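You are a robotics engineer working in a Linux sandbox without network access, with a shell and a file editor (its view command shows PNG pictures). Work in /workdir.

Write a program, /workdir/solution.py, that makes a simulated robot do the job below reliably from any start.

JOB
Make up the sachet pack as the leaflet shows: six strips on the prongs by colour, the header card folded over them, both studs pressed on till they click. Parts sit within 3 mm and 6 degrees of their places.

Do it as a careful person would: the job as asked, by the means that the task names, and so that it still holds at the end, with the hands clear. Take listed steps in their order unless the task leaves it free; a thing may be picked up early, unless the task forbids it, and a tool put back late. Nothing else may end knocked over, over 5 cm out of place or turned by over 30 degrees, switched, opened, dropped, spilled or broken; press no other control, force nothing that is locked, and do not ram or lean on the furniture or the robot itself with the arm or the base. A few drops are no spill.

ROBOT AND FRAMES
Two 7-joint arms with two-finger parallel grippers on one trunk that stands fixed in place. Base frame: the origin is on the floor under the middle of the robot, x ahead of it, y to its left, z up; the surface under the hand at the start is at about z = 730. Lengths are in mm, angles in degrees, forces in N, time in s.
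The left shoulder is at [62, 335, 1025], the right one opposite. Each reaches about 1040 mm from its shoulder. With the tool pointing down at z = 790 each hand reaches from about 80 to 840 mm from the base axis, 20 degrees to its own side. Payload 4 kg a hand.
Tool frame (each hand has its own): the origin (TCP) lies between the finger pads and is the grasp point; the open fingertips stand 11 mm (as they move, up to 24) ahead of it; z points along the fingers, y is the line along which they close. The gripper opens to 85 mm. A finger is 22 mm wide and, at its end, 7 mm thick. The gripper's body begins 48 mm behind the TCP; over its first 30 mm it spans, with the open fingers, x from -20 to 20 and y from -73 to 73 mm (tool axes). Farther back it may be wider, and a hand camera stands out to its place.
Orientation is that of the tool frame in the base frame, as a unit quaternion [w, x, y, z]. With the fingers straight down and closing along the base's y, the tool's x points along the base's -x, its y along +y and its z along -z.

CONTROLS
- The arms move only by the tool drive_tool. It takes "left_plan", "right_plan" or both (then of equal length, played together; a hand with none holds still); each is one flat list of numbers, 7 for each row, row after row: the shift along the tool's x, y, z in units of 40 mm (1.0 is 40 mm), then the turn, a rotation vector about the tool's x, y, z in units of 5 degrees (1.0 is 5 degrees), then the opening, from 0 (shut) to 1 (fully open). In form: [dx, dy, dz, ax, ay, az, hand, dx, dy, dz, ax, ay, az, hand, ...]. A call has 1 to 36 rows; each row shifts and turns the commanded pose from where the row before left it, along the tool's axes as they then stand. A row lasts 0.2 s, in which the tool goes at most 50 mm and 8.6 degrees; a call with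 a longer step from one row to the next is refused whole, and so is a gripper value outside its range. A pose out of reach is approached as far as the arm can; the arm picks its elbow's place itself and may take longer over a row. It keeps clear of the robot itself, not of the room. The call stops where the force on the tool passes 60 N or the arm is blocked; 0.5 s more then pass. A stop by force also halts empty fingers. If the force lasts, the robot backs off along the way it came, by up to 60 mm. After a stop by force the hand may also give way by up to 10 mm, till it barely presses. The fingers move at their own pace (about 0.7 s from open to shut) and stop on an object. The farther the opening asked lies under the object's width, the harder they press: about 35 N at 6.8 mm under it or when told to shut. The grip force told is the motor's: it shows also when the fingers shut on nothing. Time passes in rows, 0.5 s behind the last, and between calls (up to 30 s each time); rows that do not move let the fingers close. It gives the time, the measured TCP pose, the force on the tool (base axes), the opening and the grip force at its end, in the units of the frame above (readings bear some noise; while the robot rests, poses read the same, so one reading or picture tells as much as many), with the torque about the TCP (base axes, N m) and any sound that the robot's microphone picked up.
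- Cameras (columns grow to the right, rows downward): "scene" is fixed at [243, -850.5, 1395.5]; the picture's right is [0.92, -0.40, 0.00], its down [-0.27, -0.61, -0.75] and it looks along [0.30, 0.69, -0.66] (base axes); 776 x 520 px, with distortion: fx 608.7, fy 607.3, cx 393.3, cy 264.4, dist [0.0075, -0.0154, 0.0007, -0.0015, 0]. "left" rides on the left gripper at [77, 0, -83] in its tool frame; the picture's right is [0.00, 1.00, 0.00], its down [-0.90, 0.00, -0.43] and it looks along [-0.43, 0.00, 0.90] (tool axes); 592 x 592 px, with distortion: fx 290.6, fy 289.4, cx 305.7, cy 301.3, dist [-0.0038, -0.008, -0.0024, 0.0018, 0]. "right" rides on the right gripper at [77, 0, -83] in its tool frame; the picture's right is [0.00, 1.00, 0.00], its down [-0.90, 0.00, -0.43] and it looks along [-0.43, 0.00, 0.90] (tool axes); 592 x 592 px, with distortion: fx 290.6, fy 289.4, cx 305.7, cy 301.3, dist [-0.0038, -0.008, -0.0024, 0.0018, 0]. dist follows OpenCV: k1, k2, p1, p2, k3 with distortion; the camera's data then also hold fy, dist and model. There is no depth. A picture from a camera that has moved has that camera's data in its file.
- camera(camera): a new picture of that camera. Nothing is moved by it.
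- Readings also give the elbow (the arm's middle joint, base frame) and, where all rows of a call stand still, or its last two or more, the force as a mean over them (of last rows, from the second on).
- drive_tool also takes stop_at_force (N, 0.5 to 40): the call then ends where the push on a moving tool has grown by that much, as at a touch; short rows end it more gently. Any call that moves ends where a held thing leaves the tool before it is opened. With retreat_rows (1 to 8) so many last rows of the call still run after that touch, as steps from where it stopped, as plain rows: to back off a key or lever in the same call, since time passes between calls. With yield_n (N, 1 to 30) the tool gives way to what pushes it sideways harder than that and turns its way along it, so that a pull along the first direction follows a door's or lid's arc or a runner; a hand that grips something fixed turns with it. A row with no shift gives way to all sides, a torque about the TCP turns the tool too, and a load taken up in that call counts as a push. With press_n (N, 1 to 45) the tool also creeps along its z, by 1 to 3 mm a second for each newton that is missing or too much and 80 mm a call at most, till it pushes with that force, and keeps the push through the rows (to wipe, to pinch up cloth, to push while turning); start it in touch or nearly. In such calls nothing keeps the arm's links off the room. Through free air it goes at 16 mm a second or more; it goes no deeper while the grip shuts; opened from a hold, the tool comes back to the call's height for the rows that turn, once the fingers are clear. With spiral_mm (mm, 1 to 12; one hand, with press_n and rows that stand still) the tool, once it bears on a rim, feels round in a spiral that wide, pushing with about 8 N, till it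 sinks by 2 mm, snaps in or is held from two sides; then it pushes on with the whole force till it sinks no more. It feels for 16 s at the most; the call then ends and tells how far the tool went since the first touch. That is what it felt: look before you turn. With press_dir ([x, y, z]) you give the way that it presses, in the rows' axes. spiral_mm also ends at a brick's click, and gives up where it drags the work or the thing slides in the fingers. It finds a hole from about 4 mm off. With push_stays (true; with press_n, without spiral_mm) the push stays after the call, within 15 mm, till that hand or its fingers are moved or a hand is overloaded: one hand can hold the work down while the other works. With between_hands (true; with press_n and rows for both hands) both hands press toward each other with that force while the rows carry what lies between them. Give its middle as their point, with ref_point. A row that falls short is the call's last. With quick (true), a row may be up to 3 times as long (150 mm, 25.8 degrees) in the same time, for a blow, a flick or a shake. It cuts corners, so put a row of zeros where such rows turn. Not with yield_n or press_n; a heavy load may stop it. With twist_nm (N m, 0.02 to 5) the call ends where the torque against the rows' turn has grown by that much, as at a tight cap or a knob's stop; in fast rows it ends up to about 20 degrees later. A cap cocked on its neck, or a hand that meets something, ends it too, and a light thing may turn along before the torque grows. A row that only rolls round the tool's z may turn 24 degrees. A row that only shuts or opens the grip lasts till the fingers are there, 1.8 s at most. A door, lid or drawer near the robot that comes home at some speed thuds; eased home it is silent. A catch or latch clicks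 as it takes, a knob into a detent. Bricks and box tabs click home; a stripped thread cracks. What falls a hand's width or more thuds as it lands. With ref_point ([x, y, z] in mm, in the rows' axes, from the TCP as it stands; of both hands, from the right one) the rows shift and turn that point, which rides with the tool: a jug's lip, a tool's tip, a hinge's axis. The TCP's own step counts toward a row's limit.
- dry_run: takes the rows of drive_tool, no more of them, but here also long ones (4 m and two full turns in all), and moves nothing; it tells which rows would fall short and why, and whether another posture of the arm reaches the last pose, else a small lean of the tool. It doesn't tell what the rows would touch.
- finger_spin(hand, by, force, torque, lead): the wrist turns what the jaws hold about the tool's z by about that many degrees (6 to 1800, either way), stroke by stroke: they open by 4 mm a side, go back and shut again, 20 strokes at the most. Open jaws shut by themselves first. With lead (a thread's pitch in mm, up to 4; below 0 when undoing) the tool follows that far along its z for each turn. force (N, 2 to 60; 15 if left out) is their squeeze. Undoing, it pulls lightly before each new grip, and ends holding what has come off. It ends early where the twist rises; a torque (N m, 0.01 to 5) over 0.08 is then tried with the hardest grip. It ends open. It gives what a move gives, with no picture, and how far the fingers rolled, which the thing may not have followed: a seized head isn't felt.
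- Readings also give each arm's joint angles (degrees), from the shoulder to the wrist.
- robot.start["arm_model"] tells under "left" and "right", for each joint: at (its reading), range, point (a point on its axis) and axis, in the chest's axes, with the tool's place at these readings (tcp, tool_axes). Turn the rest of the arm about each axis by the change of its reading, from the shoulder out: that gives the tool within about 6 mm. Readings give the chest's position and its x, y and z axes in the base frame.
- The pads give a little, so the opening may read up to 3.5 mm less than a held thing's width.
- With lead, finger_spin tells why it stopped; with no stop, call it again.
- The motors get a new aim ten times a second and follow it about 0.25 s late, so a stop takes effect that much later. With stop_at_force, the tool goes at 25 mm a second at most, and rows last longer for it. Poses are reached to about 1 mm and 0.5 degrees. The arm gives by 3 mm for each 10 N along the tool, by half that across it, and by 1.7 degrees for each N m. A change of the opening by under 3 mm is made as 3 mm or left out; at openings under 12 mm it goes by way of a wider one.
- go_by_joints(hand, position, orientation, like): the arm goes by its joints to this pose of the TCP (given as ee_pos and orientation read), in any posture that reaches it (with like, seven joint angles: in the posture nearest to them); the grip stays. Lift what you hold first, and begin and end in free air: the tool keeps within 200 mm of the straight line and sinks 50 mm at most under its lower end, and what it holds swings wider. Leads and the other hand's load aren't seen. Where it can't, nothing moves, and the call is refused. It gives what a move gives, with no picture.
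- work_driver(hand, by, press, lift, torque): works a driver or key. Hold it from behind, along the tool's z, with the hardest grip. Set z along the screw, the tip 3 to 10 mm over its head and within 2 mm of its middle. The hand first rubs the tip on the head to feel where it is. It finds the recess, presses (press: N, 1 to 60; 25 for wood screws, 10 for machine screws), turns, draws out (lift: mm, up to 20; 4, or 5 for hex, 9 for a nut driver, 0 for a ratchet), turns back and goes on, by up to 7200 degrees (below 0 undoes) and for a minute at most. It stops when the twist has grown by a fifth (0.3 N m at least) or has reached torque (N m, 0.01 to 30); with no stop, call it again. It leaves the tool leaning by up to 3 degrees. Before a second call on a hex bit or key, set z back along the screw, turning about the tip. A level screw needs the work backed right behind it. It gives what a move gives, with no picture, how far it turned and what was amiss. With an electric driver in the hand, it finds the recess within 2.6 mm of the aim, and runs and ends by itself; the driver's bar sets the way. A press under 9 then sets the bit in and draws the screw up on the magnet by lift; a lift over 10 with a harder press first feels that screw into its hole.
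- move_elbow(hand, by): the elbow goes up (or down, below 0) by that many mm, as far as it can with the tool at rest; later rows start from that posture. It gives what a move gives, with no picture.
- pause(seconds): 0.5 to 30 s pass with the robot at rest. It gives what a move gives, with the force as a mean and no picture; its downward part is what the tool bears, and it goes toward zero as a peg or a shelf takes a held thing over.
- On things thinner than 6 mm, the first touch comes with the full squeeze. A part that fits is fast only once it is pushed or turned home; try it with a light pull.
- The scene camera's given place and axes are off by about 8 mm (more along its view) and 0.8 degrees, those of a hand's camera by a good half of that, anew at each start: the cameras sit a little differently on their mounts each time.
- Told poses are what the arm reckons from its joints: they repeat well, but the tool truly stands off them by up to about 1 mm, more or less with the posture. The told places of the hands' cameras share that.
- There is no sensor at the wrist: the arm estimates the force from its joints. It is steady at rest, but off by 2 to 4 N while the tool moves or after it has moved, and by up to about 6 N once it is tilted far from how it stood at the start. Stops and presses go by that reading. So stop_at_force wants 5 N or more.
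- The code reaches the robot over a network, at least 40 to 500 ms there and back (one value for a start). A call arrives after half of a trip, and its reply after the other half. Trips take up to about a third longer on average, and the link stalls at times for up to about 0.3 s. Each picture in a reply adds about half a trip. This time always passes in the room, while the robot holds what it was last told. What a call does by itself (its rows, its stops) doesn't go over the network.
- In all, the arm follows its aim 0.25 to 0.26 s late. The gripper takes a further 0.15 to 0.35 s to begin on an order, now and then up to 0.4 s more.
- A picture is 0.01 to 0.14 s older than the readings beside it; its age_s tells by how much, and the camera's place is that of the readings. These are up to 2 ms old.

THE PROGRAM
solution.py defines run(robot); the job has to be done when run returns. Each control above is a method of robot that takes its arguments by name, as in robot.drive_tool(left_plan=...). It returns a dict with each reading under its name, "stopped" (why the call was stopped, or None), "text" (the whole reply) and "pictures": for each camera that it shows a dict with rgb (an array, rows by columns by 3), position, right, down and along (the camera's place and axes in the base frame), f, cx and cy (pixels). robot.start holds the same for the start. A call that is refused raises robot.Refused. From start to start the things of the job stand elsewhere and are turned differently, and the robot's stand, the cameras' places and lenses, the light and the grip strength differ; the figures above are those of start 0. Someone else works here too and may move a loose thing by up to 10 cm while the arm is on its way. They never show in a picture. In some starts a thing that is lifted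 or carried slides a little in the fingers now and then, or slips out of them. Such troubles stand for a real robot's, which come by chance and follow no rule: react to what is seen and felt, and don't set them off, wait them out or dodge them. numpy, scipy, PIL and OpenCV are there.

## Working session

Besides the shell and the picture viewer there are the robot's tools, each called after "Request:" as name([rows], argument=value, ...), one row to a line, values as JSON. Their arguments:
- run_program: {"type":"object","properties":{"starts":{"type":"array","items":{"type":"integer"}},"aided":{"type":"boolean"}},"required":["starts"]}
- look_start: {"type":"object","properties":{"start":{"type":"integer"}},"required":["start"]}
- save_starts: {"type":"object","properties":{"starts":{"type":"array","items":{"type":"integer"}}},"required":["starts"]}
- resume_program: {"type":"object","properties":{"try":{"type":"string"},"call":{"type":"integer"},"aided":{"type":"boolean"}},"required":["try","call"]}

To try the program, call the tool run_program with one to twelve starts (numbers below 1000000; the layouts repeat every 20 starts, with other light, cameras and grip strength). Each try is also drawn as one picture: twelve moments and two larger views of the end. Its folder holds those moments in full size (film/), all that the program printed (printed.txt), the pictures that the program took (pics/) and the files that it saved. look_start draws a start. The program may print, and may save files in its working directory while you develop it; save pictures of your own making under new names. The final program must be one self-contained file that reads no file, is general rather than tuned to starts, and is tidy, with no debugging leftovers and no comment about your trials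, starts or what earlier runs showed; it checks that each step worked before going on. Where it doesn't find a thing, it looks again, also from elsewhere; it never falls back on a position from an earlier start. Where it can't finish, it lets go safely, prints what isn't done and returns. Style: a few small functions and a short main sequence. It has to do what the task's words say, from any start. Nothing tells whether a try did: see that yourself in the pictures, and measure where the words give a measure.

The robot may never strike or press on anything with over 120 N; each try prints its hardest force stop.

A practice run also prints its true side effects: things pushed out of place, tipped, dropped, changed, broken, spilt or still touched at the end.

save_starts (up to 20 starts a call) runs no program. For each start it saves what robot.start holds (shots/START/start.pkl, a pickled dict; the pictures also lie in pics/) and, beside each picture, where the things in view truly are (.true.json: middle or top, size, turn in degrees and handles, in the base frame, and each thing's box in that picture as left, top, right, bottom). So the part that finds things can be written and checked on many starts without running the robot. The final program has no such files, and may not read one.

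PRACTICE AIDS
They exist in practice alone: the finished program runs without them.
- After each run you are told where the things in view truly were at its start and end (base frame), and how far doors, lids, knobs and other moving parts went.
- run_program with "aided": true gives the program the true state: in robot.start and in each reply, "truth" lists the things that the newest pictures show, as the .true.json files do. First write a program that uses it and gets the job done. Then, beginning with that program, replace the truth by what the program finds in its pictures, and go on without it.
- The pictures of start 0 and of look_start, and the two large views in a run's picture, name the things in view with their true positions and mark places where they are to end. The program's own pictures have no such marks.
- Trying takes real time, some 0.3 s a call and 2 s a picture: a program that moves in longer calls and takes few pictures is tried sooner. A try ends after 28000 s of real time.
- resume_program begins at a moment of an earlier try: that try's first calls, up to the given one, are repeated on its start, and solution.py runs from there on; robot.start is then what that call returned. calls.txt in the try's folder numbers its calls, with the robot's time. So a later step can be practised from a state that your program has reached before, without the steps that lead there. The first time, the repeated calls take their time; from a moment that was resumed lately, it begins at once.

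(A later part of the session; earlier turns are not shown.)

```bash
cd /workdir; ls; ls dev; wc -l dev/act.py dev/see.py dev/tail.py; ls runs | tail -30
```

```text
dev
pics
runs
shots
solution.py
start0
v
act.py
act_v1.py
brief.sh
calls.py
col.py
dbg.py
e1.py
e2.py
e3.py
e4.py
e5.py
e6.py
e7.py
e8.py
ev2.py
ev3.py
ev_strips.py
exp1.py
kin.py
lib.py
mk.sh
mont.py
rp.py
see.py
see_v1.py
sol.py
t1.py
t2.py
t3.py
t4.py
t5.py
t6.py
t7.py
t8.py
t9.py
tail.py
vis.py
  719 dev/act.py
  175 dev/see.py
   57 dev/tail.py
  951 total
003_start0
004_start0
005_start0
006_start0
007_start0
008_start0
009_start0
010_start0
011_start0
012_start12
012_start3
012_start4
012_start9
013_start21
014_start21
014_start22
015_start25
015_start28
015_start31
015_start37
015_start38
015_start42
016_start0
016_start3
016_start4
016_start9
017_start0
017_start3
017_start4
017_start9
```

```bash
cd /workdir; cat dev/see.py
```

```text
import cv2
import numpy as np
from scipy.ndimage import gaussian_filter1d
from scipy.optimize import least_squares
from scipy.spatial.transform import Rotation


# ---------------------------------------------------------------- poses: x, y, z, yaw, pitch, roll

def pose(x=0, y=0, z=0, yaw=0, pitch=0, roll=0):
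    return np.array([x, y, z, yaw, pitch, roll], float)


def turn(angles):
    return Rotation.from_euler('ZYX', angles, degrees=True).as_matrix()


def angles_of(matrix):
    return Rotation.from_matrix(matrix).as_euler('ZYX', degrees=True)


def at(frame, points):
    return frame[:3] + np.asarray(points, float) @ turn(frame[3:]).T


def join(frame, local):
    return np.r_[at(frame, local[:3]), angles_of(turn(frame[3:]) @ turn(local[3:]))]


def inverse(frame):
    back = turn(frame[3:]).T
    return np.r_[-back @ frame[:3], angles_of(back)]


def within(frame, other):
    """The other pose as seen from the frame."""
    return join(inverse(frame), other)


def apart(one, other):
    """The distance between two poses as seen from above."""
    return np.linalg.norm((one - other)[:2])


# ---------------------------------------------------------------- shapes: rows of point, direction, colour mix

GREY = (-3.3, 0, 3.3)
WHITE = (-2.0, 0, 3.0)
BLUE = (0, 0, 1.5)
GREEN = (-2.5, 2.5, 0)
DARK = (-0.5, -0.5, -0.5)


def line(start, end, mix):
    """Edge points from start to end; the colour mix is higher on their left."""
    start, end = np.array(start, float), np.array(end, float)
    length = np.linalg.norm(end - start)
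    dx, dy = (end - start) / length
    return [[*point, 0, -dy, dx, 0, *mix] for point in np.linspace(start, end, int(length / 2.5) + 1)]


def arc(radius, mix, first=0, last=340, z=0):
    """Edge points on a circle; the colour mix is higher inside."""
    angles = np.radians(np.arange(first, last + 1, 20))
    return [[radius * c, radius * s, z, -c, -s, 0, *mix] for c, s in zip(np.cos(angles), np.sin(angles))]


OPEN_CARD = np.array(line((68, -43), (68, 43), GREY) + line((66, 45), (18, 45), GREY)
                     + line((18, -45), (66, -45), GREY) + line((-18, 43), (-18, -43), GREY))
TAB = np.array(line((8, -13), (8, 13), WHITE) + arc(3, np.negative(WHITE)))
SACHET = np.array(line((-12, 9), (-12, -11), BLUE) + line((-44, -9), (-44, 11), BLUE)
                  + line((-42, 12.5), (-16, 12.5), BLUE) + line((-14, -12.5), (-40, -12.5), BLUE))
STRIP = np.vstack([TAB, SACHET, line((6, 15), (-46, 15), WHITE), line((-46, -15), (6, -15), WHITE)])
STRIP_SIGNS = np.array(line((8, -6), (8, 6), WHITE) + arc(3, np.negative(WHITE))[::2] + line((-52, 5), (-52, -5), BLUE)
                       + 2 * line((-12, 5), (-12, -5), BLUE) + 2 * line((-44, -5), (-44, 5), BLUE)
                       + line((-40, 12.5), (-20, 12.5), BLUE) + line((-20, -12.5), (-40, -12.5), BLUE))
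CARD_BACK = np.array(line((-18, 7.5), (-18, -7.5), GREY))
STUD = np.array(arc(7.2, GREY))
HELD_STUD = np.array(arc(7.2, DARK, -50, 50) + arc(7.2, np.negative(GREEN), 130, 230, z=-10))
COVER = np.array(line((-18, 43), (-18, -43), GREEN) + line((-16, -45), (16, -45), GREEN)
                 + line((16, 45), (-16, 45), GREEN))


class View:
    """A picture of a hand's camera; mount corrects the camera's told place and axes."""

    def __init__(self, picture, mount):
        self.picture, self.mount = picture, mount
        self.rgb = cv2.GaussianBlur(picture['rgb'].astype(np.float32), (0, 0), 0.6)
        self.axes = np.array([picture[name] for name in ('right', 'down', 'along')], float)

    def pixels(self, points, mount=None):
        picture, mount = self.picture, self.mount if mount is None else mount
        local = ((points - picture['position']) @ self.axes.T - mount[:3]) @ turn(mount[3:])
        x, y = np.clip(np.moveaxis(local[..., :2] / np.maximum(local[..., 2:], 1), -1, 0), -1.5, 1.5)
        k1, k2, p1, p2, k3 = picture['dist']
        r2 = x * x + y * y
        gain = 1 + r2 * (k1 + r2 * (k2 + r2 * k3))
        u = x * gain + 2 * p1 * x * y + p2 * (r2 + 2 * x * x)
        v = y * gain + 2 * p2 * x * y + p1 * (r2 + 2 * y * y)
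        return np.stack([picture['f'] * u + picture['cx'], picture['fy'] * v + picture['cy']], -1)

    def clear_of_fingers(self, frame):
        return self.pixels(frame[:3])[1] < self.picture['cy'] + 0.1 * self.picture['fy']

    def colours(self, points):
        """The colours seen at a two-dimensional array of points."""
        return cv2.remap(self.rgb, self.pixels(points).astype(np.float32), None, cv2.INTER_LINEAR) + 8

    def patch(self, frame, half_x, half_y, cell):
        """A grid of points round the frame's origin, and their colours."""
        x, y = np.mgrid[-half_x:half_x + 1, -half_y:half_y + 1] * cell
        points = at(frame, np.dstack([x, y, 0 * x]))
        return points, self.colours(points)


def search(view, shape, frame, size, yaws=(0,), cell=1.0, least=0.3):
    """Likely poses of a flat shape within size (x, y) of the frame's origin, the best first."""
    margin = int(np.linalg.norm(shape[:, :2], axis=1).max() / cell) + 3
    points, colours = view.patch(frame, int(size[0] / cell) + margin, int(size[1] / cell) + margin, cell)
    colours /= cv2.blur(colours.mean(2), (7, 7))[..., None]
    maps = {tuple(mix): colours @ np.float32(mix) for mix in np.unique(shape[:, 6:], axis=0)}
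    points = points[margin:-margin, margin:-margin]
    rows, columns = points.shape[:2]
    best, best_yaw = np.zeros((2, rows, columns), np.float32)
    for yaw in yaws:
        score = np.zeros_like(best)
        ends = [np.rint(at(pose(margin, margin, 0, yaw), shape[:, :3] / cell + side * shape[:, 3:6])).astype(int)
                for side in (1.25, -1.25)]
        for (i, j, _), (k, l, _), mix in zip(*ends, shape[:, 6:]):
            image = maps[tuple(mix)]
            score += np.clip(image[i:i + rows, j:j + columns] - image[k:k + rows, l:l + columns], -0.4, 0.4)
        score /= 0.4 * len(shape)
        best_yaw[score > best] = yaw
        best = np.maximum(best, score)
    best = cv2.GaussianBlur(best, (0, 0), 0.7)
    peaks = np.argwhere((best > least) & (best == cv2.dilate(best, np.ones((15, 15)))))
    peaks = sorted(map(tuple, peaks), key=lambda peak: -best[peak])
    return [pose(*points[peak], frame[3] + best_yaw[peak], *frame[4:]) for peak in peaks]


def edges(view, shape, frame, reach):
    """The shape's points that have an edge within reach, that edge's pixel and the direction across it."""
    axes = turn(frame[3:])
    points, rises = at(frame, shape[:, :3]), shape[:, 3:6] @ axes.T
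    steps = np.arange(-reach - 1, reach + 1.01, 0.05)
    colours = view.colours(points[:, None] + steps[:, None] * rises[:, None])
    profile = (colours * shape[:, None, 6:]).sum(2) / colours.mean((1, 2))[:, None]
    slope = gaussian_filter1d(profile, 7, axis=1, order=1)[:, 20:-20] / 0.05
    best = slope.argmax(1)
    seen = (slope.max(1) > 0.1) & (best > 0) & (best < slope.shape[1] - 1)
    found = points + steps[best + 20, None] * rises
    along = view.pixels(found + np.cross(rises, axes[:, 2])) - view.pixels(found)
    across = along[:, ::-1] * [1, -1] / (np.linalg.norm(along, axis=1, keepdims=True) + 1e-9)
    return shape[seen, :3], view.pixels(found)[seen], across[seen]


def misfit(view, seen, frame):
    points, pixels, across = seen
    return ((view.pixels(at(frame, points)) - pixels) * across).sum(1)


def match(view, shape, frame):
    """The share of the shape's points that lie on an edge."""
    return (abs(misfit(view, edges(view, shape, frame, 1.5), frame)) < 1.3).sum() / len(shape)


def fit(view, shape, guess, play, reaches=(3, 1.5, 1)):
    """Lays the shape on its edges; play tells how far each part of the guess may be off."""
    change = np.zeros(6)
    for reach in reaches:
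        seen = edges(view, shape, guess + change * play, reach)
        change = least_squares(lambda c: np.r_[misfit(view, seen, guess + c * play), 0.5 * c], change,
                               loss='cauchy', f_scale=0.5 * reach).x
    return guess + change * play
```

```bash
cd /workdir; sed -n 1,520p dev/act.py
```

```text
def dark_spot(view, frame):
    """The pixel in the middle of the dark spot near the frame's origin."""
    points, colours = view.patch(frame, 28, 28, 0.25)
    weight = np.maximum(0.8 * np.median(colours.mean(2)) - colours.mean(2), 0) + 1e-9
    return view.pixels((points * weight[..., None]).sum((0, 1)) / weight.sum())


def tint(colours):
    """Green and blue against red, which shadows hardly change."""
    return np.log(colours[..., 1:] / colours[..., :1])


def filling(view, strip):
    return np.median(view.patch(join(strip, pose(-28)), 12, 9, 1)[1], axis=(0, 1))


def colour_of(view, strip):
    red, green, blue = filling(view, strip)
    return 'chilli' if red > 1.7 * green else 'turmeric' if green > 1.8 * blue else 'pepper'


# ---------------------------------------------------------------- the robot

FLIP = np.diag([-1.0, 1.0, -1.0])
LEFT, RIGHT = 1, -1
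TRIES = 10


class Trouble(Exception):
    """A step that could not be done."""


class Miss(Trouble):
    """A step that went wrong and may be tried again."""


def expect(condition, otherwise):
    if not condition:
        raise Miss(otherwise)


class Hand:
    """One arm. With the fingers down and closing along y, its frame is parallel to the base's."""

    def __init__(self, job, side):
        self.job, self.side, self.aim = job, side, 85

    def read(self, name):
        return self.job.reading[f'{self.side}_{name}']

    def now(self):
        w, x, y, z = self.read('orientation')
        return np.r_[self.read('ee_pos'), angles_of(Rotation.from_quat([x, y, z, w]).as_matrix() @ FLIP)]

    def play(self, rows, **options):
        for first in range(0, len(rows), 36):
            plan = [float(value) for row in rows[first:first + 36] for value in (*row, self.aim / 85)]
            self.job.reading = self.job.robot.drive_tool(**{f'{self.side}_plan': plan}, **options)
            if self.job.reading['stopped']:
                expect('left the tool' not in self.job.reading['stopped'], 'the part slipped out of the fingers')
                break

    def rows(self, way, step):
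        """Rows that lead through the poses, turning the wrist the way round that it has room for."""
        way, rows = np.array([self.now(), *way]), []
        way[:, 3] = (way[:, 3] + 305) % 360 - 305
        for start, end in zip(way, way[1:]):
            count = max(np.linalg.norm((end - start)[:3]) / step, np.linalg.norm((end - start)[3:]) / 7.5)
            stops = np.linspace(start, end, int(count) + 2)
            for move in map(within, stops, stops[1:]):
                twist = Rotation.from_matrix(turn(move[3:])).as_rotvec(degrees=True)
                rows.append([*FLIP @ move[:3] / 40, *FLIP @ twist / 5])
        return rows

    def feel(self, *way, step=5, force=8):
        """Goes through the poses until it touches something; tells how far from the last it ended."""
        self.play(self.rows(way, step), stop_at_force=force)
        return np.linalg.norm((self.now() - way[-1])[:3])

    def go(self, *way, step=40, opening=None):
        self.aim = self.aim if opening is None else opening
        for _ in range(3):
            self.play(self.rows(way, step))
            if self.job.reading['stopped']:
                break
            if np.linalg.norm((self.now() - way[-1])[:3]) < 3:
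                return
            way = way[-1:]
        raise Miss(f'the {self.side} arm did not get through')

    def settle(self, goal):
        """Goes to the goal slowly, and makes up for what is missing."""
        for _ in range(3):
            if apart(self.now(), goal) > 0.7 or abs(self.now() - goal)[2] > 4:
                self.go(goal, step=6)

    def travel(self, goal, height, opening=None):
        """Goes up to the height, across, and down to the goal."""
        start, height = self.now(), max(height, goal[2])
        if start[2] < height - 5:
            self.go(pose(*start[:2], height, *start[3:]), step=20)
        self.go(pose(*goal[:2], height, *goal[3:]), goal, step=25 if self.holds() else 40, opening=opening)

    def grip(self, opening):
        self.aim = opening
        self.play([[0] * 6])

    def holds(self, width=None):
        """Whether the fingers are stopped by something, of about that width if one is given."""
        opening = self.read('opening')
        return opening > self.aim + 1.6 and opening > 8 and abs(opening - (width or opening)) < 2

    def press(self, force, *way, toward=(0, 0, -1), **options):
        """Presses in that direction, sliding through the poses meanwhile."""
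        toward = FLIP @ turn(self.now()[3:]).T @ toward
        self.play(self.rows(way, 4) + [[0] * 6] * 3, press_n=force, press_dir=list(toward / np.linalg.norm(toward)),
                  **options)


class Job:
    """The robot's latest reading and what it has found out."""

    def __init__(self, robot):
        self.robot, self.reading = robot, robot.start
        self.left, self.right = Hand(self, 'left'), Hand(self, 'right')
        self.mount, self.card, self.wood = pose(), None, None
        self.hung, self.folded, self.fastened = {LEFT: 0, RIGHT: 0}, False, []
        self.loose_studs = []

    def look(self):
        return View(self.robot.camera(camera='right')['pictures']['right'], self.mount)

    def place(self, *local, **angles):
        """A pose given in the card's frame."""
        return join(self.card, pose(*local, **angles))

    def views(self, lookouts, opening=None):
        for lookout in lookouts:
            self.right.travel(self.place(*lookout), CARD_Z + CLEAR, opening)
            yield self.look()


# ---------------------------------------------------------------- the card

CARD_Z = 755                      # the card's face, 25 mm over the table; heights below count from it
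TABLE, BOARD, RAIL = -25, -15, -3
CLEAR = 85                        # a hand at this height passes over everything on the board
PRONG_X, PRONG_Y = 4, 26
HOLES = pose(46.9, -26), pose(46.9, 26)
COLOURS = 'pepper', 'turmeric', 'chilli'
LEFT_REST, RIGHT_REST = pose(400, 330, 1050), pose(430, -250, 1050)
RIGHT_POSTURE = [-30, 25, -65, 90, 22, 82, 143]
OVER_CARD = 20, 0, 85


def unwind(job):
    """Takes the right arm up and into its usual posture."""
    job.right.travel(RIGHT_REST, RIGHT_REST[2])
    job.reading = job.robot.go_by_joints(hand='right', position=list(RIGHT_REST[:3]), orientation=[0, 0, 1, 0],
                                         like=RIGHT_POSTURE)


def card_holes(view, near, size, yaws=(0,)):
    """The open card's pose and the pixels of its two holes, or None."""
    for guess in search(view, OPEN_CARD, near, size, yaws, cell=2)[:3]:
        card = fit(view, OPEN_CARD, guess, pose(5, 5, 8, 3))
        if match(view, OPEN_CARD, card) > 0.7:
            return card, np.array([dark_spot(view, join(card, hole)) for hole in HOLES])
    return None


def find_card(job):
    for shift in pose(), pose(-60, 130), pose(-60, -200), pose(60, 0, 40):
        job.right.go(RIGHT_REST + shift)
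        view = job.look()
        found = card_holes(view, pose(480, RIGHT_REST[1] + shift[1], CARD_Z), (220, 350), range(-32, 33, 4))
        if found:
            job.card = pose(*found[0][:2], CARD_Z, found[0][3])
            job.wood = np.median(tint(view.patch(job.place(-60, 0, BOARD), 30, 30, 3)[1]), axis=(0, 1))
            return
    raise Trouble('the card was not found')


def solve_card(job, sightings, mount_play):
    """Sets the card's pose and the camera's mount from sightings of the holes; gives the worst miss in pixels."""
    def unpack(change):
        return job.card + pose(*change[:2], 0, change[2]), job.mount * (mount_play == 0) + change[3:] * mount_play

    def misses(change):
        card, mount = unpack(change)
        holes = at(card, np.array(HOLES)[:, :3])
        return np.r_[np.ravel([view.pixels(holes, mount) - pixels for view, pixels in sightings]), 0.3 * change[3:]]

    answer = least_squares(misses, np.zeros(9))
    job.card, job.mount = unpack(answer.x)
    return abs(answer.fun[:-6]).max()


def calibrate(job):
    """Looks at the card from several sides to learn where it is and how the camera sits on the hand."""
    lookouts = [(20, 0, 165), (20, 0, 75, 40), (20, 0, 75, -40), (20, 0, 75, -110), (70, 50, 75), (70, -50, 75),
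                (0, 0, 55)]
    for _ in range(2):
        sightings = []
        for view in job.views(lookouts):
            found = card_holes(view, job.card, (30, 30))
            if found:
                sightings.append((view, found[1]))
                miss = solve_card(job, sightings, pose(5, 5, 8, 0.6, 0.6, 0.6))
        LOG('calibrate', len(sightings), miss, job.mount, job.card)
        if len(sightings) >= 6 and miss < 1.5:
            return
        find_card(job)
    raise Trouble('the card could not be measured')


def follow_card(job, view):
    """Measures the open card again, as it has some play in its cradle."""
    before = job.card
    miss = solve_card(job, [(view, np.array([dark_spot(view, join(job.card, hole)) for hole in HOLES]))], pose())
    if miss > 1.5 or match(view, OPEN_CARD, job.card) < 0.4:
        job.card = before
    LOG('follow', miss, match(view, OPEN_CARD, job.card), job.card)


# ---------------------------------------------------------------- the strips

STRIP_PLAY = pose(5, 5, 8, 4, 6, 4)
STRIP_WIDTH = 30.5
STRIP_LOOKOUTS = [(-60, 0, 290), *[(-40, side * y, 190) for y in (170, 60, 270) for side in (LEFT, RIGHT)],
                  (-160, 0, 230)]
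LANES = np.array([-295, -227, -159, -84, 84, 159, 227, 295])      # the bare board between the rails


def next_place(job, side):
    """Where the next strip on that prong has to lie."""
    return job.place(PRONG_X, side * PRONG_Y, 2.3 + 4 * job.hung[side])


def is_head(job, view, strip, colour):
    """Whether a strip of that colour ends here in its white tab, with no further sachet ahead."""
    tab = view.colours(at(strip, [[(x, y, 0) for x in (-5, 0, 2, 5)] for y in (-6, 6)]))
    ahead = join(strip, pose(40))
    return (colour_of(view, strip) == colour and np.quantile(tint(tab)[..., 1], 0.2) > job.wood[1] + 0.22
            and np.quantile(tab[..., 2], 0.2) > 1.4 * filling(view, strip)[2]
            and (colour_of(view, ahead) != colour or match(view, SACHET, ahead) < 0.25))


def fit_strip(view, guess):
    """The strip's pose near the guess, lying level or leaning on a rail."""
    strip = fit(view, STRIP, guess, STRIP_PLAY)
    for roll in -25, 25:
        if match(view, STRIP, strip) < 0.8:
            leaning = fit(view, STRIP, np.r_[guess[:5], roll], STRIP_PLAY, (5, 3, 1.5, 1))
            if match(view, STRIP, leaning) > match(view, STRIP, strip) + 0.1:
                strip = leaning
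    return strip


def strips_in(job, view, near, size, yaws, colour):
    """The poses of the strips of that colour, each with its origin in its hole, the clearest first."""
    level = pose(*near[:2], np.clip(near[2], CARD_Z + BOARD, CARD_Z + 14), near[3])
    guesses = [near] + search(view, STRIP_SIGNS, level, size, yaws)
    fits = [fit_strip(view, guess) for guess in guesses if is_head(job, view, guess, colour)]
    strips = []
    for strip in sorted(fits, key=lambda strip: -match(view, STRIP, strip)):
        if (match(view, STRIP, strip) > 0.55 and is_head(job, view, strip, colour)
                and all(apart(strip, other) > 20 for other in strips)):
            strips.append(strip)
    return strips


def settled(job, view, strip):
    """The strip's pose refined with its height known, if it lies flat on a rail, the board or the pack."""
    y = within(job.card, strip)[1]
    heights = CARD_Z + np.array([RAIL + 2, BOARD + 2]) if abs(y) > 50 else [next_place(job, np.sign(y))[2]]
    for height in heights:
        if abs(strip[2] - height - 1) < 3.5 and max(abs(strip[4:])) < 3:
            return fit(view, STRIP, pose(*strip[:2], height, strip[3]), pose(3, 3, 0, 3))
    return strip


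def find_strip(job, colour, side):
    """The loose strip of that colour that lies best for the prong on that side."""
    strips, count = [], 2 if side == LEFT else 1
    for view in job.views(STRIP_LOOKOUTS):
        hung = view.pixels(next_place(job, LEFT)[:3] - [0, 0, 4])
        for strip in strips_in(job, view, job.place(-70, 0, -4), (190, 430), range(0, 360, 5), colour):
            loose = side == LEFT or np.linalg.norm(view.pixels(strip[:3]) - hung) > 8
            if loose and all(apart(strip, other) > 20 for other in strips):
                strips.append(strip)
        if len(strips) >= count:
            break
    expect(strips, f'a {colour} strip was not found')
    return min(strips, key=lambda strip: abs(within(job.card, strip)[1] - 130 * side))


def approach_strip(job, strip, colour):
    """Brings the open fingers round the strip's first sachet. Gives the strip's pose and whether they got there."""
    hand = job.right
    hand.travel(join(pose(*strip[:4]), pose(-10, 0, 86)), CARD_Z + CLEAR, opening=42)
    for lift, size in (18, 25), (0, 8):
        view = job.look()
        found = strips_in(job, view, strip, (size, size), range(-20, 21, 5), colour)
        expect(found, 'the strip is no longer where it was')
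        strip = settled(job, view, found[0])
        LOG('strip', within(job.card, strip), match(view, STRIP, strip))
        on_rail = abs(strip[2] - CARD_Z - RAIL - 2) < 0.01
        goal = join(strip, pose(-34, 0, 16 if on_rail else 20))
        goal[2] = max(goal[2], CARD_Z + BOARD + 24.5) + lift
        if hand.feel(goal, step=8) > 3.5:
            return strip, False
    if job.reading['stopped']:
        hand.go(hand.now() + pose(z=1), step=2)
    return strip, True


def drag_strip(job, strip):
    """Draws a strip that the fingers can't get round off the card, or out to the open board, with a fingertip."""
    hand, (x, y, z, yaw) = job.right, within(job.card, strip)[:4]
    sachet = pose(*at(strip, (-28, 0, 0)), strip[3])
    hand.grip(42)
    hand.go(sachet + pose(z=55), step=10)
    hand.grip(0)
    hand.feel(sachet + pose(z=20), step=4, force=5)
    start = within(job.card, hand.now())
    if abs(y) < 50 and z > -8:
        way = [join(start, pose(-30))]
    else:
        lane, yaw = LANES[abs(LANES - start[1]).argmin()], yaw - np.clip(yaw, -15, 15)
        way = [pose(ahead, lane, start[2], yaw) for ahead in (start[0], 40 if abs(x - 68) > 12 else 62)]
    LOG('drag', start, way)
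    hand.press(6, *[job.place(*spot) for spot in way])


def pick_strip(job, strip, colour):
    """Takes the strip by the edges of its first sachet. Gives its pose in the hand and the camera's bias."""
    hand = job.right
    strip, round_it = approach_strip(job, strip, colour)
    if round_it:
        hand.grip(32)
        hand.grip(27)
        view = job.look()
        seen = fit(view, STRIP, strip, STRIP_PLAY)
        LOG('gripped', hand.read('opening'), match(view, STRIP, seen))
        if hand.holds(STRIP_WIDTH) and match(view, STRIP, seen) > 0.6:
            strip = settled(job, view, seen)
            LOG('held', within(hand.now(), strip), within(seen, strip))
            return within(hand.now(), strip), within(seen, strip)
    drag_strip(job, strip)
    raise Miss('the fingers did not get the strip')


def held_strip(job, held, bias):
    """The strip's pose in the hand as it is seen now, for it may have slid."""
    view, hand = job.look(), job.right.now()
    for guess in [join(hand, held)] + search(view, STRIP_SIGNS, join(hand, held), (15, 5), (-5, 0, 5))[:2]:
        seen = fit(view, STRIP, guess, pose(4, 1, 4, 3, 8, 3))
        LOG('  in hand', within(hand, join(seen, bias)), match(view, STRIP, seen))
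        if match(view, STRIP, seen) > 0.62:
            return within(hand, join(seen, bias))
    return held


def carry_strip(job, held, spot):
    """Lifts the strip clear and lays its tail down toward the spot."""
    hand, goal = job.right, join(spot, inverse(held))
    lifted = hand.now()
    lifted[2] = CARD_Z + 160
    ways = ([lifted], [np.r_[at(goal, (-72, 0, 0))[:2], lifted[2], goal[3:]]],
            [join(goal, pose(x, 0, z)) for x, z in ((-72, 113), (-33, 82), (-12, 50), (0, 30))])
    for way, step in zip(ways, (25, 25, 15)):
        hand.go(*way, step=step)
        expect(hand.holds(STRIP_WIDTH), 'the strip slipped out of the fingers')


def thread_strip(job, held, spot):
    """Lowers the strip's hole over the prong till the fingertips are just over the pack, and lets go."""
    hand, goal = job.right, join(spot, inverse(held))
    hand.settle(goal + pose(z=27))
    goal[2] = max(goal[2] + 1.5, spot[2] + 21.5)
    hand.feel(goal, step=4, force=6)
    hand.grip(38)


def on_prong(view, spot, colour):
    strip = fit(view, STRIP, spot, pose(3, 3, 0, 3))
    off = within(spot, strip)
    LOG('on prong', off, match(view, STRIP, strip), colour_of(view, strip))
    return (match(view, STRIP, strip) > 0.6 and colour_of(view, strip) == colour
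            and np.linalg.norm(off[:2]) < 2.4 and abs(off[3]) < 4)


def hang_strip(job, colour, side):
    held, bias = pick_strip(job, find_strip(job, colour, side), colour)
    carry_strip(job, held, next_place(job, side))
    thread_strip(job, held_strip(job, held, bias), next_place(job, side))
    view = next(job.views([OVER_CARD], opening=85))
    follow_card(job, view)
    expect(on_prong(view, next_place(job, side), colour), 'the strip is not on its prong')
    job.hung[side] += 1


# ---------------------------------------------------------------- the fold

COVER_Z = 14.5
LEAD = 1.1                        # the flap is pinned this far ahead of its place, as it creeps back when let go
DOWN_AND_IN = 0, -0.3, -1         # pressing so, the leaning finger doesn't tip the card over its edge


def by_point(job, point, roll, *places):
    """Poses of a rolled hand that bring one point of its fingers to these places on the card."""
    return [join(job.place(*place, roll=roll), pose(*np.negative(point))) for place in places]


def swing(radius, y, z, angles):
    """Places on an arc round the card's first crease."""
    return [(18 + radius * np.cos(angle), y, z + radius * np.sin(angle)) for angle in np.radians(angles)]


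def raise_flap(job):
    """The open left hand's lower finger goes under the flap from the side and stands it up."""
    hand, finger = job.left, ((-11, 42.5, -11), -50)
    hand.go(*by_point(job, *finger, (20, 250, 195), (52, 90, 45)), opening=85)
    hand.go(*by_point(job, *finger, (52, 60, 12)), step=15)
    expect(hand.feel(*by_point(job, *finger, (52, 38, -7)), step=6) < 3, 'the finger did not get under the flap')
    hand.go(*by_point(job, *finger, *swing(34, 38, -6.5, range(10, 101, 10))), step=7)
    hand.go(*by_point(job, *finger, (60, 38, 29), (70, 60, 35)), step=7)
    hand.go(*by_point(job, *finger, (70, 80, 75)), opening=0)


def lay_flap(job):
    """The shut left hand sweeps the flap over the prongs and keeps it down."""
    hand, finger = job.left, ((-11, 7, -24), -50)
    hand.go(*by_point(job, *finger, (58, 50, 31)))
    hand.go(*by_point(job, *finger, (56, 36, 29)), step=10)
    hand.go(*by_point(job, *finger, *swing(50, 36, -10, range(50, 91, 10)),
                      *swing(26, 36, COVER_Z, range(100, 181, 10))), step=4)
    hand.press(7, toward=DOWN_AND_IN, push_stays=True)


def measure_pack(job):
    """Measures the folded card anew. Gives how far the flap lies ahead of its place over the card's back."""
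    view = next(job.views([(10, -PRONG_Y, CLEAR)], opening=42))
    cover = fit(view, COVER, job.place(0, 0, COVER_Z), pose(3, 3, 0, 2))
    expect(match(view, COVER, cover) > 0.6, 'the flap is not down')
    cover, back = within(job.card, cover), within(job.card, fit(view, CARD_BACK, job.card, pose(3), (2, 1, 1)))
    job.card = job.place(back[0], cover[1], 0, cover[3])
    LOG('cover', cover[0] - back[0], cover, back[0])
    LOG('card', job.card)
    return cover[0] - back[0]


def fold(job):
    """Folds the card while the right hand holds it down; the left hand stays on the flap."""
    above, touch = by_point(job, (11, -7, -24), 30, (-23, PRONG_Y, 45), (-23, PRONG_Y, 16))
    job.right.travel(above, CARD_Z + CLEAR, opening=0)
    job.right.go(touch, step=10)
    job.right.press(12, push_stays=True)
    raise_flap(job)
    lay_flap(job)
    job.folded = True
    job.right.go(job.right.now() + pose(-5, -5, 25), step=8)
    for _ in range(6):
        missing = LEAD - measure_pack(job)
        if abs(missing) < 0.5:
            break
        job.left.press(8, job.left.now() + pose(*turn(job.card[3:]) @ [missing, 0, 0]), toward=DOWN_AND_IN,
                       push_stays=True)


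def leave_flap(job):
    start = job.left.now()
    job.left.go(start + pose(0, 5, 10), step=4)
    job.left.go(start + pose(-20, 85, 90), LEFT_REST)


# ---------------------------------------------------------------- the studs

STUD_WIDTH = 14.5
STUD_FACE = 10.5                  # the height of a stud's shoulder, which is what the camera sees as its rim
STUD_GRIP = 17
STUD_SEAT = 25.5
RIGHT_LOOKOUTS = (55, -110, 145), (55, -30, 190), (-80, -150, 220), (55, -220, 145)
STUD_LOOKOUTS = (55, 0, 190), (55, 130, 145), *RIGHT_LOOKOUTS, (-80, 150, 220), (55, 240, 145)

# Boxes, as middle x and y, half sizes and top: the board, the cradle, its block, the pack and the six rails.
FIXTURES = [(-71, 0, 180, 450, BOARD), (-2, 0, 21, 54, 0), (25, 0, 20, 11, 0), (-77, 0, 96, 46, COVER_Z),
            *[(-100, side * y, 90, 10, RAIL) for side in (LEFT, RIGHT) for y in (125, 193, 261)]]
OPEN_FLAP = 43, 0, 25, 45, 0


def ground(job, spot):
    """The height of what a stud would stand on there."""
    x, y = within(job.card, spot)[:2]
    return max([TABLE] + [box[4] for box in FIXTURES if abs(x - box[0]) < box[2] and abs(y - box[1]) < box[3]])


def seat(job, side):
    return job.place(PRONG_X, side * PRONG_Y, STUD_SEAT)


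def round_spots(job, view, near, size):
    """Round spots of a stud's size that are greyer than the board and not green."""
    points, colours = view.patch(near, *size, 1)
    green, blue = cv2.split(cv2.GaussianBlur(tint(colours), (0, 0), 1) - job.wood)
    grey = cv2.morphologyEx(np.uint8((blue > 0.14) & (green < 0.27)), cv2.MORPH_OPEN,
                            cv2.getStructuringElement(cv2.MORPH_ELLIPSE, (11, 11)))
    _, labels, stats, _ = cv2.connectedComponentsWithStats(grey)
    depth = cv2.distanceTransform(grey, cv2.DIST_L2, 5)
    for label in np.flatnonzero((130 < stats[:, 4]) & (stats[:, 4] < 400)):
        middle = np.unravel_index((depth * (labels == label)).argmax(), depth.shape)
        if stats[label, 4] < 6 * depth[middle] ** 2 and all(abs(np.subtract(middle, size)) < np.subtract(size, 7)):
            yield pose(*points[middle], job.card[3])


def studs_in(job, view, near, size):
    """The loose studs in view, each at the height of what it stands on; heights like near's are tried first."""
```

```bash
cd /workdir; sed -n 520,720p dev/act.py; cat dev/tail.py; cat dev/mk.sh dev/brief.sh
```

```text
    """The loose studs in view, each at the height of what it stands on; heights like near's are tried first."""
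    studs, face = [], CARD_Z + STUD_FACE
    for level in sorted((COVER_Z, 0, RAIL, BOARD, TABLE), key=lambda level: abs(face + level - near[2])):
        for spot in round_spots(job, view, pose(*near[:2], face + level, near[3]), size):
            new = all(np.linalg.norm(view.pixels(spot[:3]) - view.pixels(other[:3])) > 8 for other in studs)
            if new and ground(job, spot) == level and view.clear_of_fingers(spot):
                studs.append(fit(view, STUD, spot, pose(3, 3)))
                LOG('  stud', within(job.card, studs[-1])[:3])
    return [stud for stud in studs if (job.folded or ground(job, stud) < 0)
            and all(apart(stud, seat(job, side)) > 8 for side in job.fastened)]


def stud_at(job, view, stud):
    green, blue = cv2.split(tint(view.patch(stud, 4, 4, 1)[1]) - job.wood)
    LOG('  stud at', float(np.quantile(green, 0.75)), float(np.quantile(blue, 0.25)))
    return np.quantile(blue, 0.25) > 0.08 and np.quantile(green, 0.75) < 0.25


def find_studs(job, lookouts, count, wanted=lambda job, stud: True):
    """Looks from one place after another till it has seen that many loose studs of the wanted kind."""
    job.loose_studs, spots = [], []
    for view in job.views(lookouts, opening=85):
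        for stud in studs_in(job, view, job.place(-57, 0, STUD_SEAT), (192, 430)):
            on_sachets = ground(job, stud) == COVER_Z and within(job.card, stud)[0] < -20
            may_be_glare = on_sachets and all(apart(stud, spot) > 4 for spot in spots)
            spots.append(stud)
            if not may_be_glare and all(apart(stud, other) > 10 for other in job.loose_studs):
                job.loose_studs.append(stud)
        studs = [stud for stud in job.loose_studs if wanted(job, stud)]
        if len(studs) >= count:
            break
    return studs


def finger_room(job, stud, yaw):
    """How far the fingers stay from everything else when they come down on the stud at that yaw."""
    fingers = [(x, y, 0) for x in (-11, 0, 11) for y in (-24, -14, 14, 24)]
    points = at(within(job.card, pose(*stud[:3], job.card[3] + yaw)), fingers)[:, None, :2]
    others = [other for other in job.loose_studs + [seat(job, LEFT), seat(job, RIGHT)] if apart(other, stud) > 8]
    boxes = np.array(FIXTURES + [OPEN_FLAP] * (not job.folded)
                     + [(*within(job.card, other)[:2], 8, 8, other[2] - CARD_Z) for other in others])
    boxes = boxes[boxes[:, 4] > ground(job, stud) + 1]
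    return (abs(points - boxes[:, :2]) - boxes[:, 2:4]).max(2).min()


def pick_stud(job, stud):
    """Takes the stud by its sides. Gives its pose in the hand."""
    hand = job.right
    yaw = job.card[3] + max((0, -20, 20, -45, 45, -70, -90, -110), key=lambda yaw: min(finger_room(job, stud, yaw), 3))
    hand.travel(pose(*stud[:2], max(stud[2] + 60, CARD_Z + 75), yaw), CARD_Z + CLEAR, opening=28)
    found = studs_in(job, job.look(), stud, (35, 35))
    expect(found, 'the stud is no longer where it was')
    stud = pose(*min(found, key=lambda other: apart(other, stud))[:3], yaw)
    hand.go(stud + pose(z=STUD_GRIP + 18), step=15)
    expect(stud_at(job, job.look(), stud), 'the stud is no longer where it was')
    expect(hand.feel(stud + pose(z=STUD_GRIP)) < 2.5, 'something is in the way of the fingers')
    hand.grip(0)
    expect(hand.holds(STUD_WIDTH), 'the fingers did not get the stud')
    return within(hand.now(), stud) * [1, 0, 1, 0, 0, 0]


def free_spot(job):
    """A place for a stud on the board, to the right of the card."""
    return max((job.place(60, y, BOARD + STUD_FACE) for y in (-110, -150, -190)),
               key=lambda spot: min([40] + [apart(spot, stud) for stud in job.loose_studs]))


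def put_stud_aside(job):
    spot = free_spot(job)
    job.right.travel(spot + pose(z=STUD_GRIP + 12), CARD_Z + 67)
    job.right.feel(spot + pose(z=STUD_GRIP - 1), step=3, force=6)
    job.right.grip(28)


def press_stud(job, held, side):
    """Presses the held stud on the prong till it clicks."""
    hand = job.right
    hand.travel(join(seat(job, side) + pose(z=24), inverse(held)), CARD_Z + 67)
    expect(hand.holds(STUD_WIDTH), 'the stud slipped out of the fingers')
    view = job.look()
    seen = fit(view, HELD_STUD, join(hand.now(), held), pose(3, 1))
    shift, held = within(hand.now(), seen) - held, within(hand.now(), seen)
    LOG('held stud', held, shift, match(view, HELD_STUD, seen))
    expect(match(view, HELD_STUD, seen) > 0.6 and abs(shift[0] + 0.5) < 1.7, 'the stud has shifted in the fingers')
    hand.settle(join(seat(job, side) + pose(z=10), inverse(held)))
    hand.feel(join(seat(job, side) + pose(z=2), inverse(held)), step=2)
    for search_width in {}, {'spiral_mm': 4}:
        if 'snap' not in job.reading['text']:
            hand.press(20, **search_width)
    LOG('pressed', within(seat(job, side), join(hand.now(), held)))
    expect('snap' in job.reading['text'], 'the stud did not click')
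    job.fastened.append(side)
    hand.grip(26)


def fasten(job, stud, side):
    held = pick_stud(job, stud)
    try:
        press_stud(job, held, side)
    finally:
        if job.right.holds():
            put_stud_aside(job)


def in_reach(job, stud):
    """Whether the right hand can get at the stud while the left one is on the flap."""
    return within(job.card, stud)[1] < -10


def arrange_studs(job):
    """Sees to it that no stud is in the left finger's way and that one is in reach."""
    for _ in range(3):
        studs = find_studs(job, STUD_LOOKOUTS, 2)
        expect(studs, 'no stud was found')
        in_the_way = [stud for stud in studs if all(abs(within(job.card, stud)[:2] - (63, 45)) < (23, 28))]
        if not in_the_way and any(in_reach(job, stud) for stud in studs):
            return
        pick_stud(job, (in_the_way or studs)[0])
        put_stud_aside(job)
    raise Miss('the studs could not be moved out of the way')


def first_stud(job):
    for stud in find_studs(job, RIGHT_LOOKOUTS, 1, in_reach)[:1]:
        fasten(job, stud, RIGHT)


def close_card(job):
    """Folds the card and pins the flap with the first stud before it can spring back."""
    insist(arrange_studs, job)
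    try:
        fold(job)
        insist(first_stud, job)
    finally:
        leave_flap(job)
        job.folded = bool(job.fastened)
    expect(job.fastened, 'no stud was in reach')


def second_stud(job):
    measure_pack(job)
    studs = find_studs(job, STUD_LOOKOUTS, 1)
    expect(studs, 'the second stud was not found')
    fasten(job, studs[0], LEFT)


def check_pack(job):
    lead = measure_pack(job)
    LOG('final', lead)
    expect(abs(lead) < 3, 'the flap is not in its place')
    view = job.look()
    expect(all(stud_at(job, view, seat(job, side)) for side in (LEFT, RIGHT)), 'a stud is not on its prong')


# ---------------------------------------------------------------- the job

def let_go(job):
    """Sets down what the right hand may hold, and takes that hand away."""
    hand = job.right
    if hand.holds():
        hand.feel(pose(*hand.now()[:2], CARD_Z + BOARD + 25, hand.now()[3]))
        hand.grip(hand.read('opening') + 10)
    unwind(job)


def insist(step, job, *details):
    """Does a step, and starts it afresh when it goes wrong."""
    for _ in range(TRIES):
        try:
            return step(job, *details)
        except Miss as miss:
            reason = miss
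            LOG('RETRY', miss)
            let_go(job)
    raise Trouble(reason)


def get_ready(job):
    job.left.go(LEFT_REST)
    unwind(job)
    find_card(job)
    calibrate(job)


def run(robot):
    job = Job(robot)
    steps = [('finding the card', get_ready),
             *[(f'the {name} {colour} strip', hang_strip, colour, side)
               for colour in COLOURS for name, side in (('left', LEFT), ('right', RIGHT))],
             ('the fold with the first stud', close_card), ('the second stud', second_stud),
             ('the last check', check_pack)]
    try:
        while steps:
            _, step, *details = steps[0]
            insist(step, job, *details)
            del steps[0]
    except (Trouble, robot.Refused) as trouble:
        LOG('NOT DONE', trouble)
        print(f'Stopped, as {trouble}. Not done:', ', '.join(step[0] for step in steps))
    let_go(job)


# ---- dev only
import pickle, traceback, random
np.set_printoptions(precision=2, suppress=True, linewidth=200)
INJECT = dict(strip=0.5, stud=0.5)
_log = []
class _Proxy:
    def __init__(s, robot):
        s.r, s.start, s.Refused, s.calls = robot, robot.start, robot.Refused, []
        s.fuse, s.holding, s.rng = None, False, random.Random()
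    def inject(s, kw):
        plan = np.reshape(kw['right_plan'], (-1, 7)).copy()
        if s.fuse is None or len(kw) > 1 or not plan[:, :6].any():
            return kw, False
        if s.fuse >= len(plan):
            s.fuse -= len(plan); return kw, False
        k, s.fuse = s.fuse, None
        plan = plan[:k + 4]; plan[k:, 6] = (s.width + 8) / 85
        return dict(right_plan=[float(v) for v in plan.ravel()]), True
    def __getattr__(s, name):
        def call(**kw):
            dropped = False
            if 'right_plan' in kw: kw, dropped = s.inject(kw)
            try:
                out = getattr(s.r, name)(**kw)
            except Exception as e:
                s.calls.append(dict(name=name, kw=kw, text='EXC %r' % e)); LOG('EXC', name, e); raise
            if dropped: out['stopped'] = 'INJECTED: the held thing left the tool'
            s.calls.append(dict({k: v for k, v in out.items() if k != 'pictures'}, name=name, kw=kw))
            if 'right_plan' in kw:
                w = out['right_opening']
                holding = w > 10 and w > kw['right_plan'][-1] * 85 + 1.8 and not dropped
                if holding and not s.holding:
                    kind = 'strip' if w > 25 else 'stud'
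                    s.width = w
                    s.fuse = s.rng.randrange(2, 26 if kind == 'strip' else 14) if s.rng.random() < INJECT[kind] else None
                if not holding: s.fuse = None
                s.holding = holding
            extra = [x for x in out['text'].split('\n') if x.startswith('heard')]
            if extra or out['stopped']: LOG('   *', extra, out['stopped'], out.get('right_ee_pos'))
            return out
        return call
def LOG(*a):
    _log.append('%d ' % (len(_P.calls) if _P else 0) + ' '.join(('%.2f' % x) if isinstance(x, float) else str(x) for x in a))
_P = None
_run = run
def run(robot):
    global _P
    _P = _Proxy(robot); _log.clear()
    try:
        _run(_P)
    except Exception:
        LOG(traceback.format_exc()); print(traceback.format_exc()[-600:])
    open('log.txt', 'w').write('\n'.join(_log) + '\n')
    pickle.dump(_P.calls, open('calls.pkl', 'wb'))
    print('retries', sum('RETRY' in l for l in _log), 'injected', sum('INJECTED' in l for l in _log))
cd /workdir; cat dev/see.py dev/act.py dev/tail.py > solution.py; cp solution.py dev/sol.py; python -c "import solution"
for d in "$@"; do echo "== $d"; grep -E "INJECTED|RETRY|NOT DONE|GAVE|EXC|Error|drag|final|\* .*stopped" runs/$d/log.txt | sed -e 's/INJECTED: the held thing left the tool/INJ/' -e 's/  */ /g' -e 's/; the commanded pose[^[]*/ /' -e 's/(right hand)//' -e 's/the force on the tool changed by as much as was asked/touch/' | grep -v "RETRY the part slipped" | cut -c1-150; done
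```

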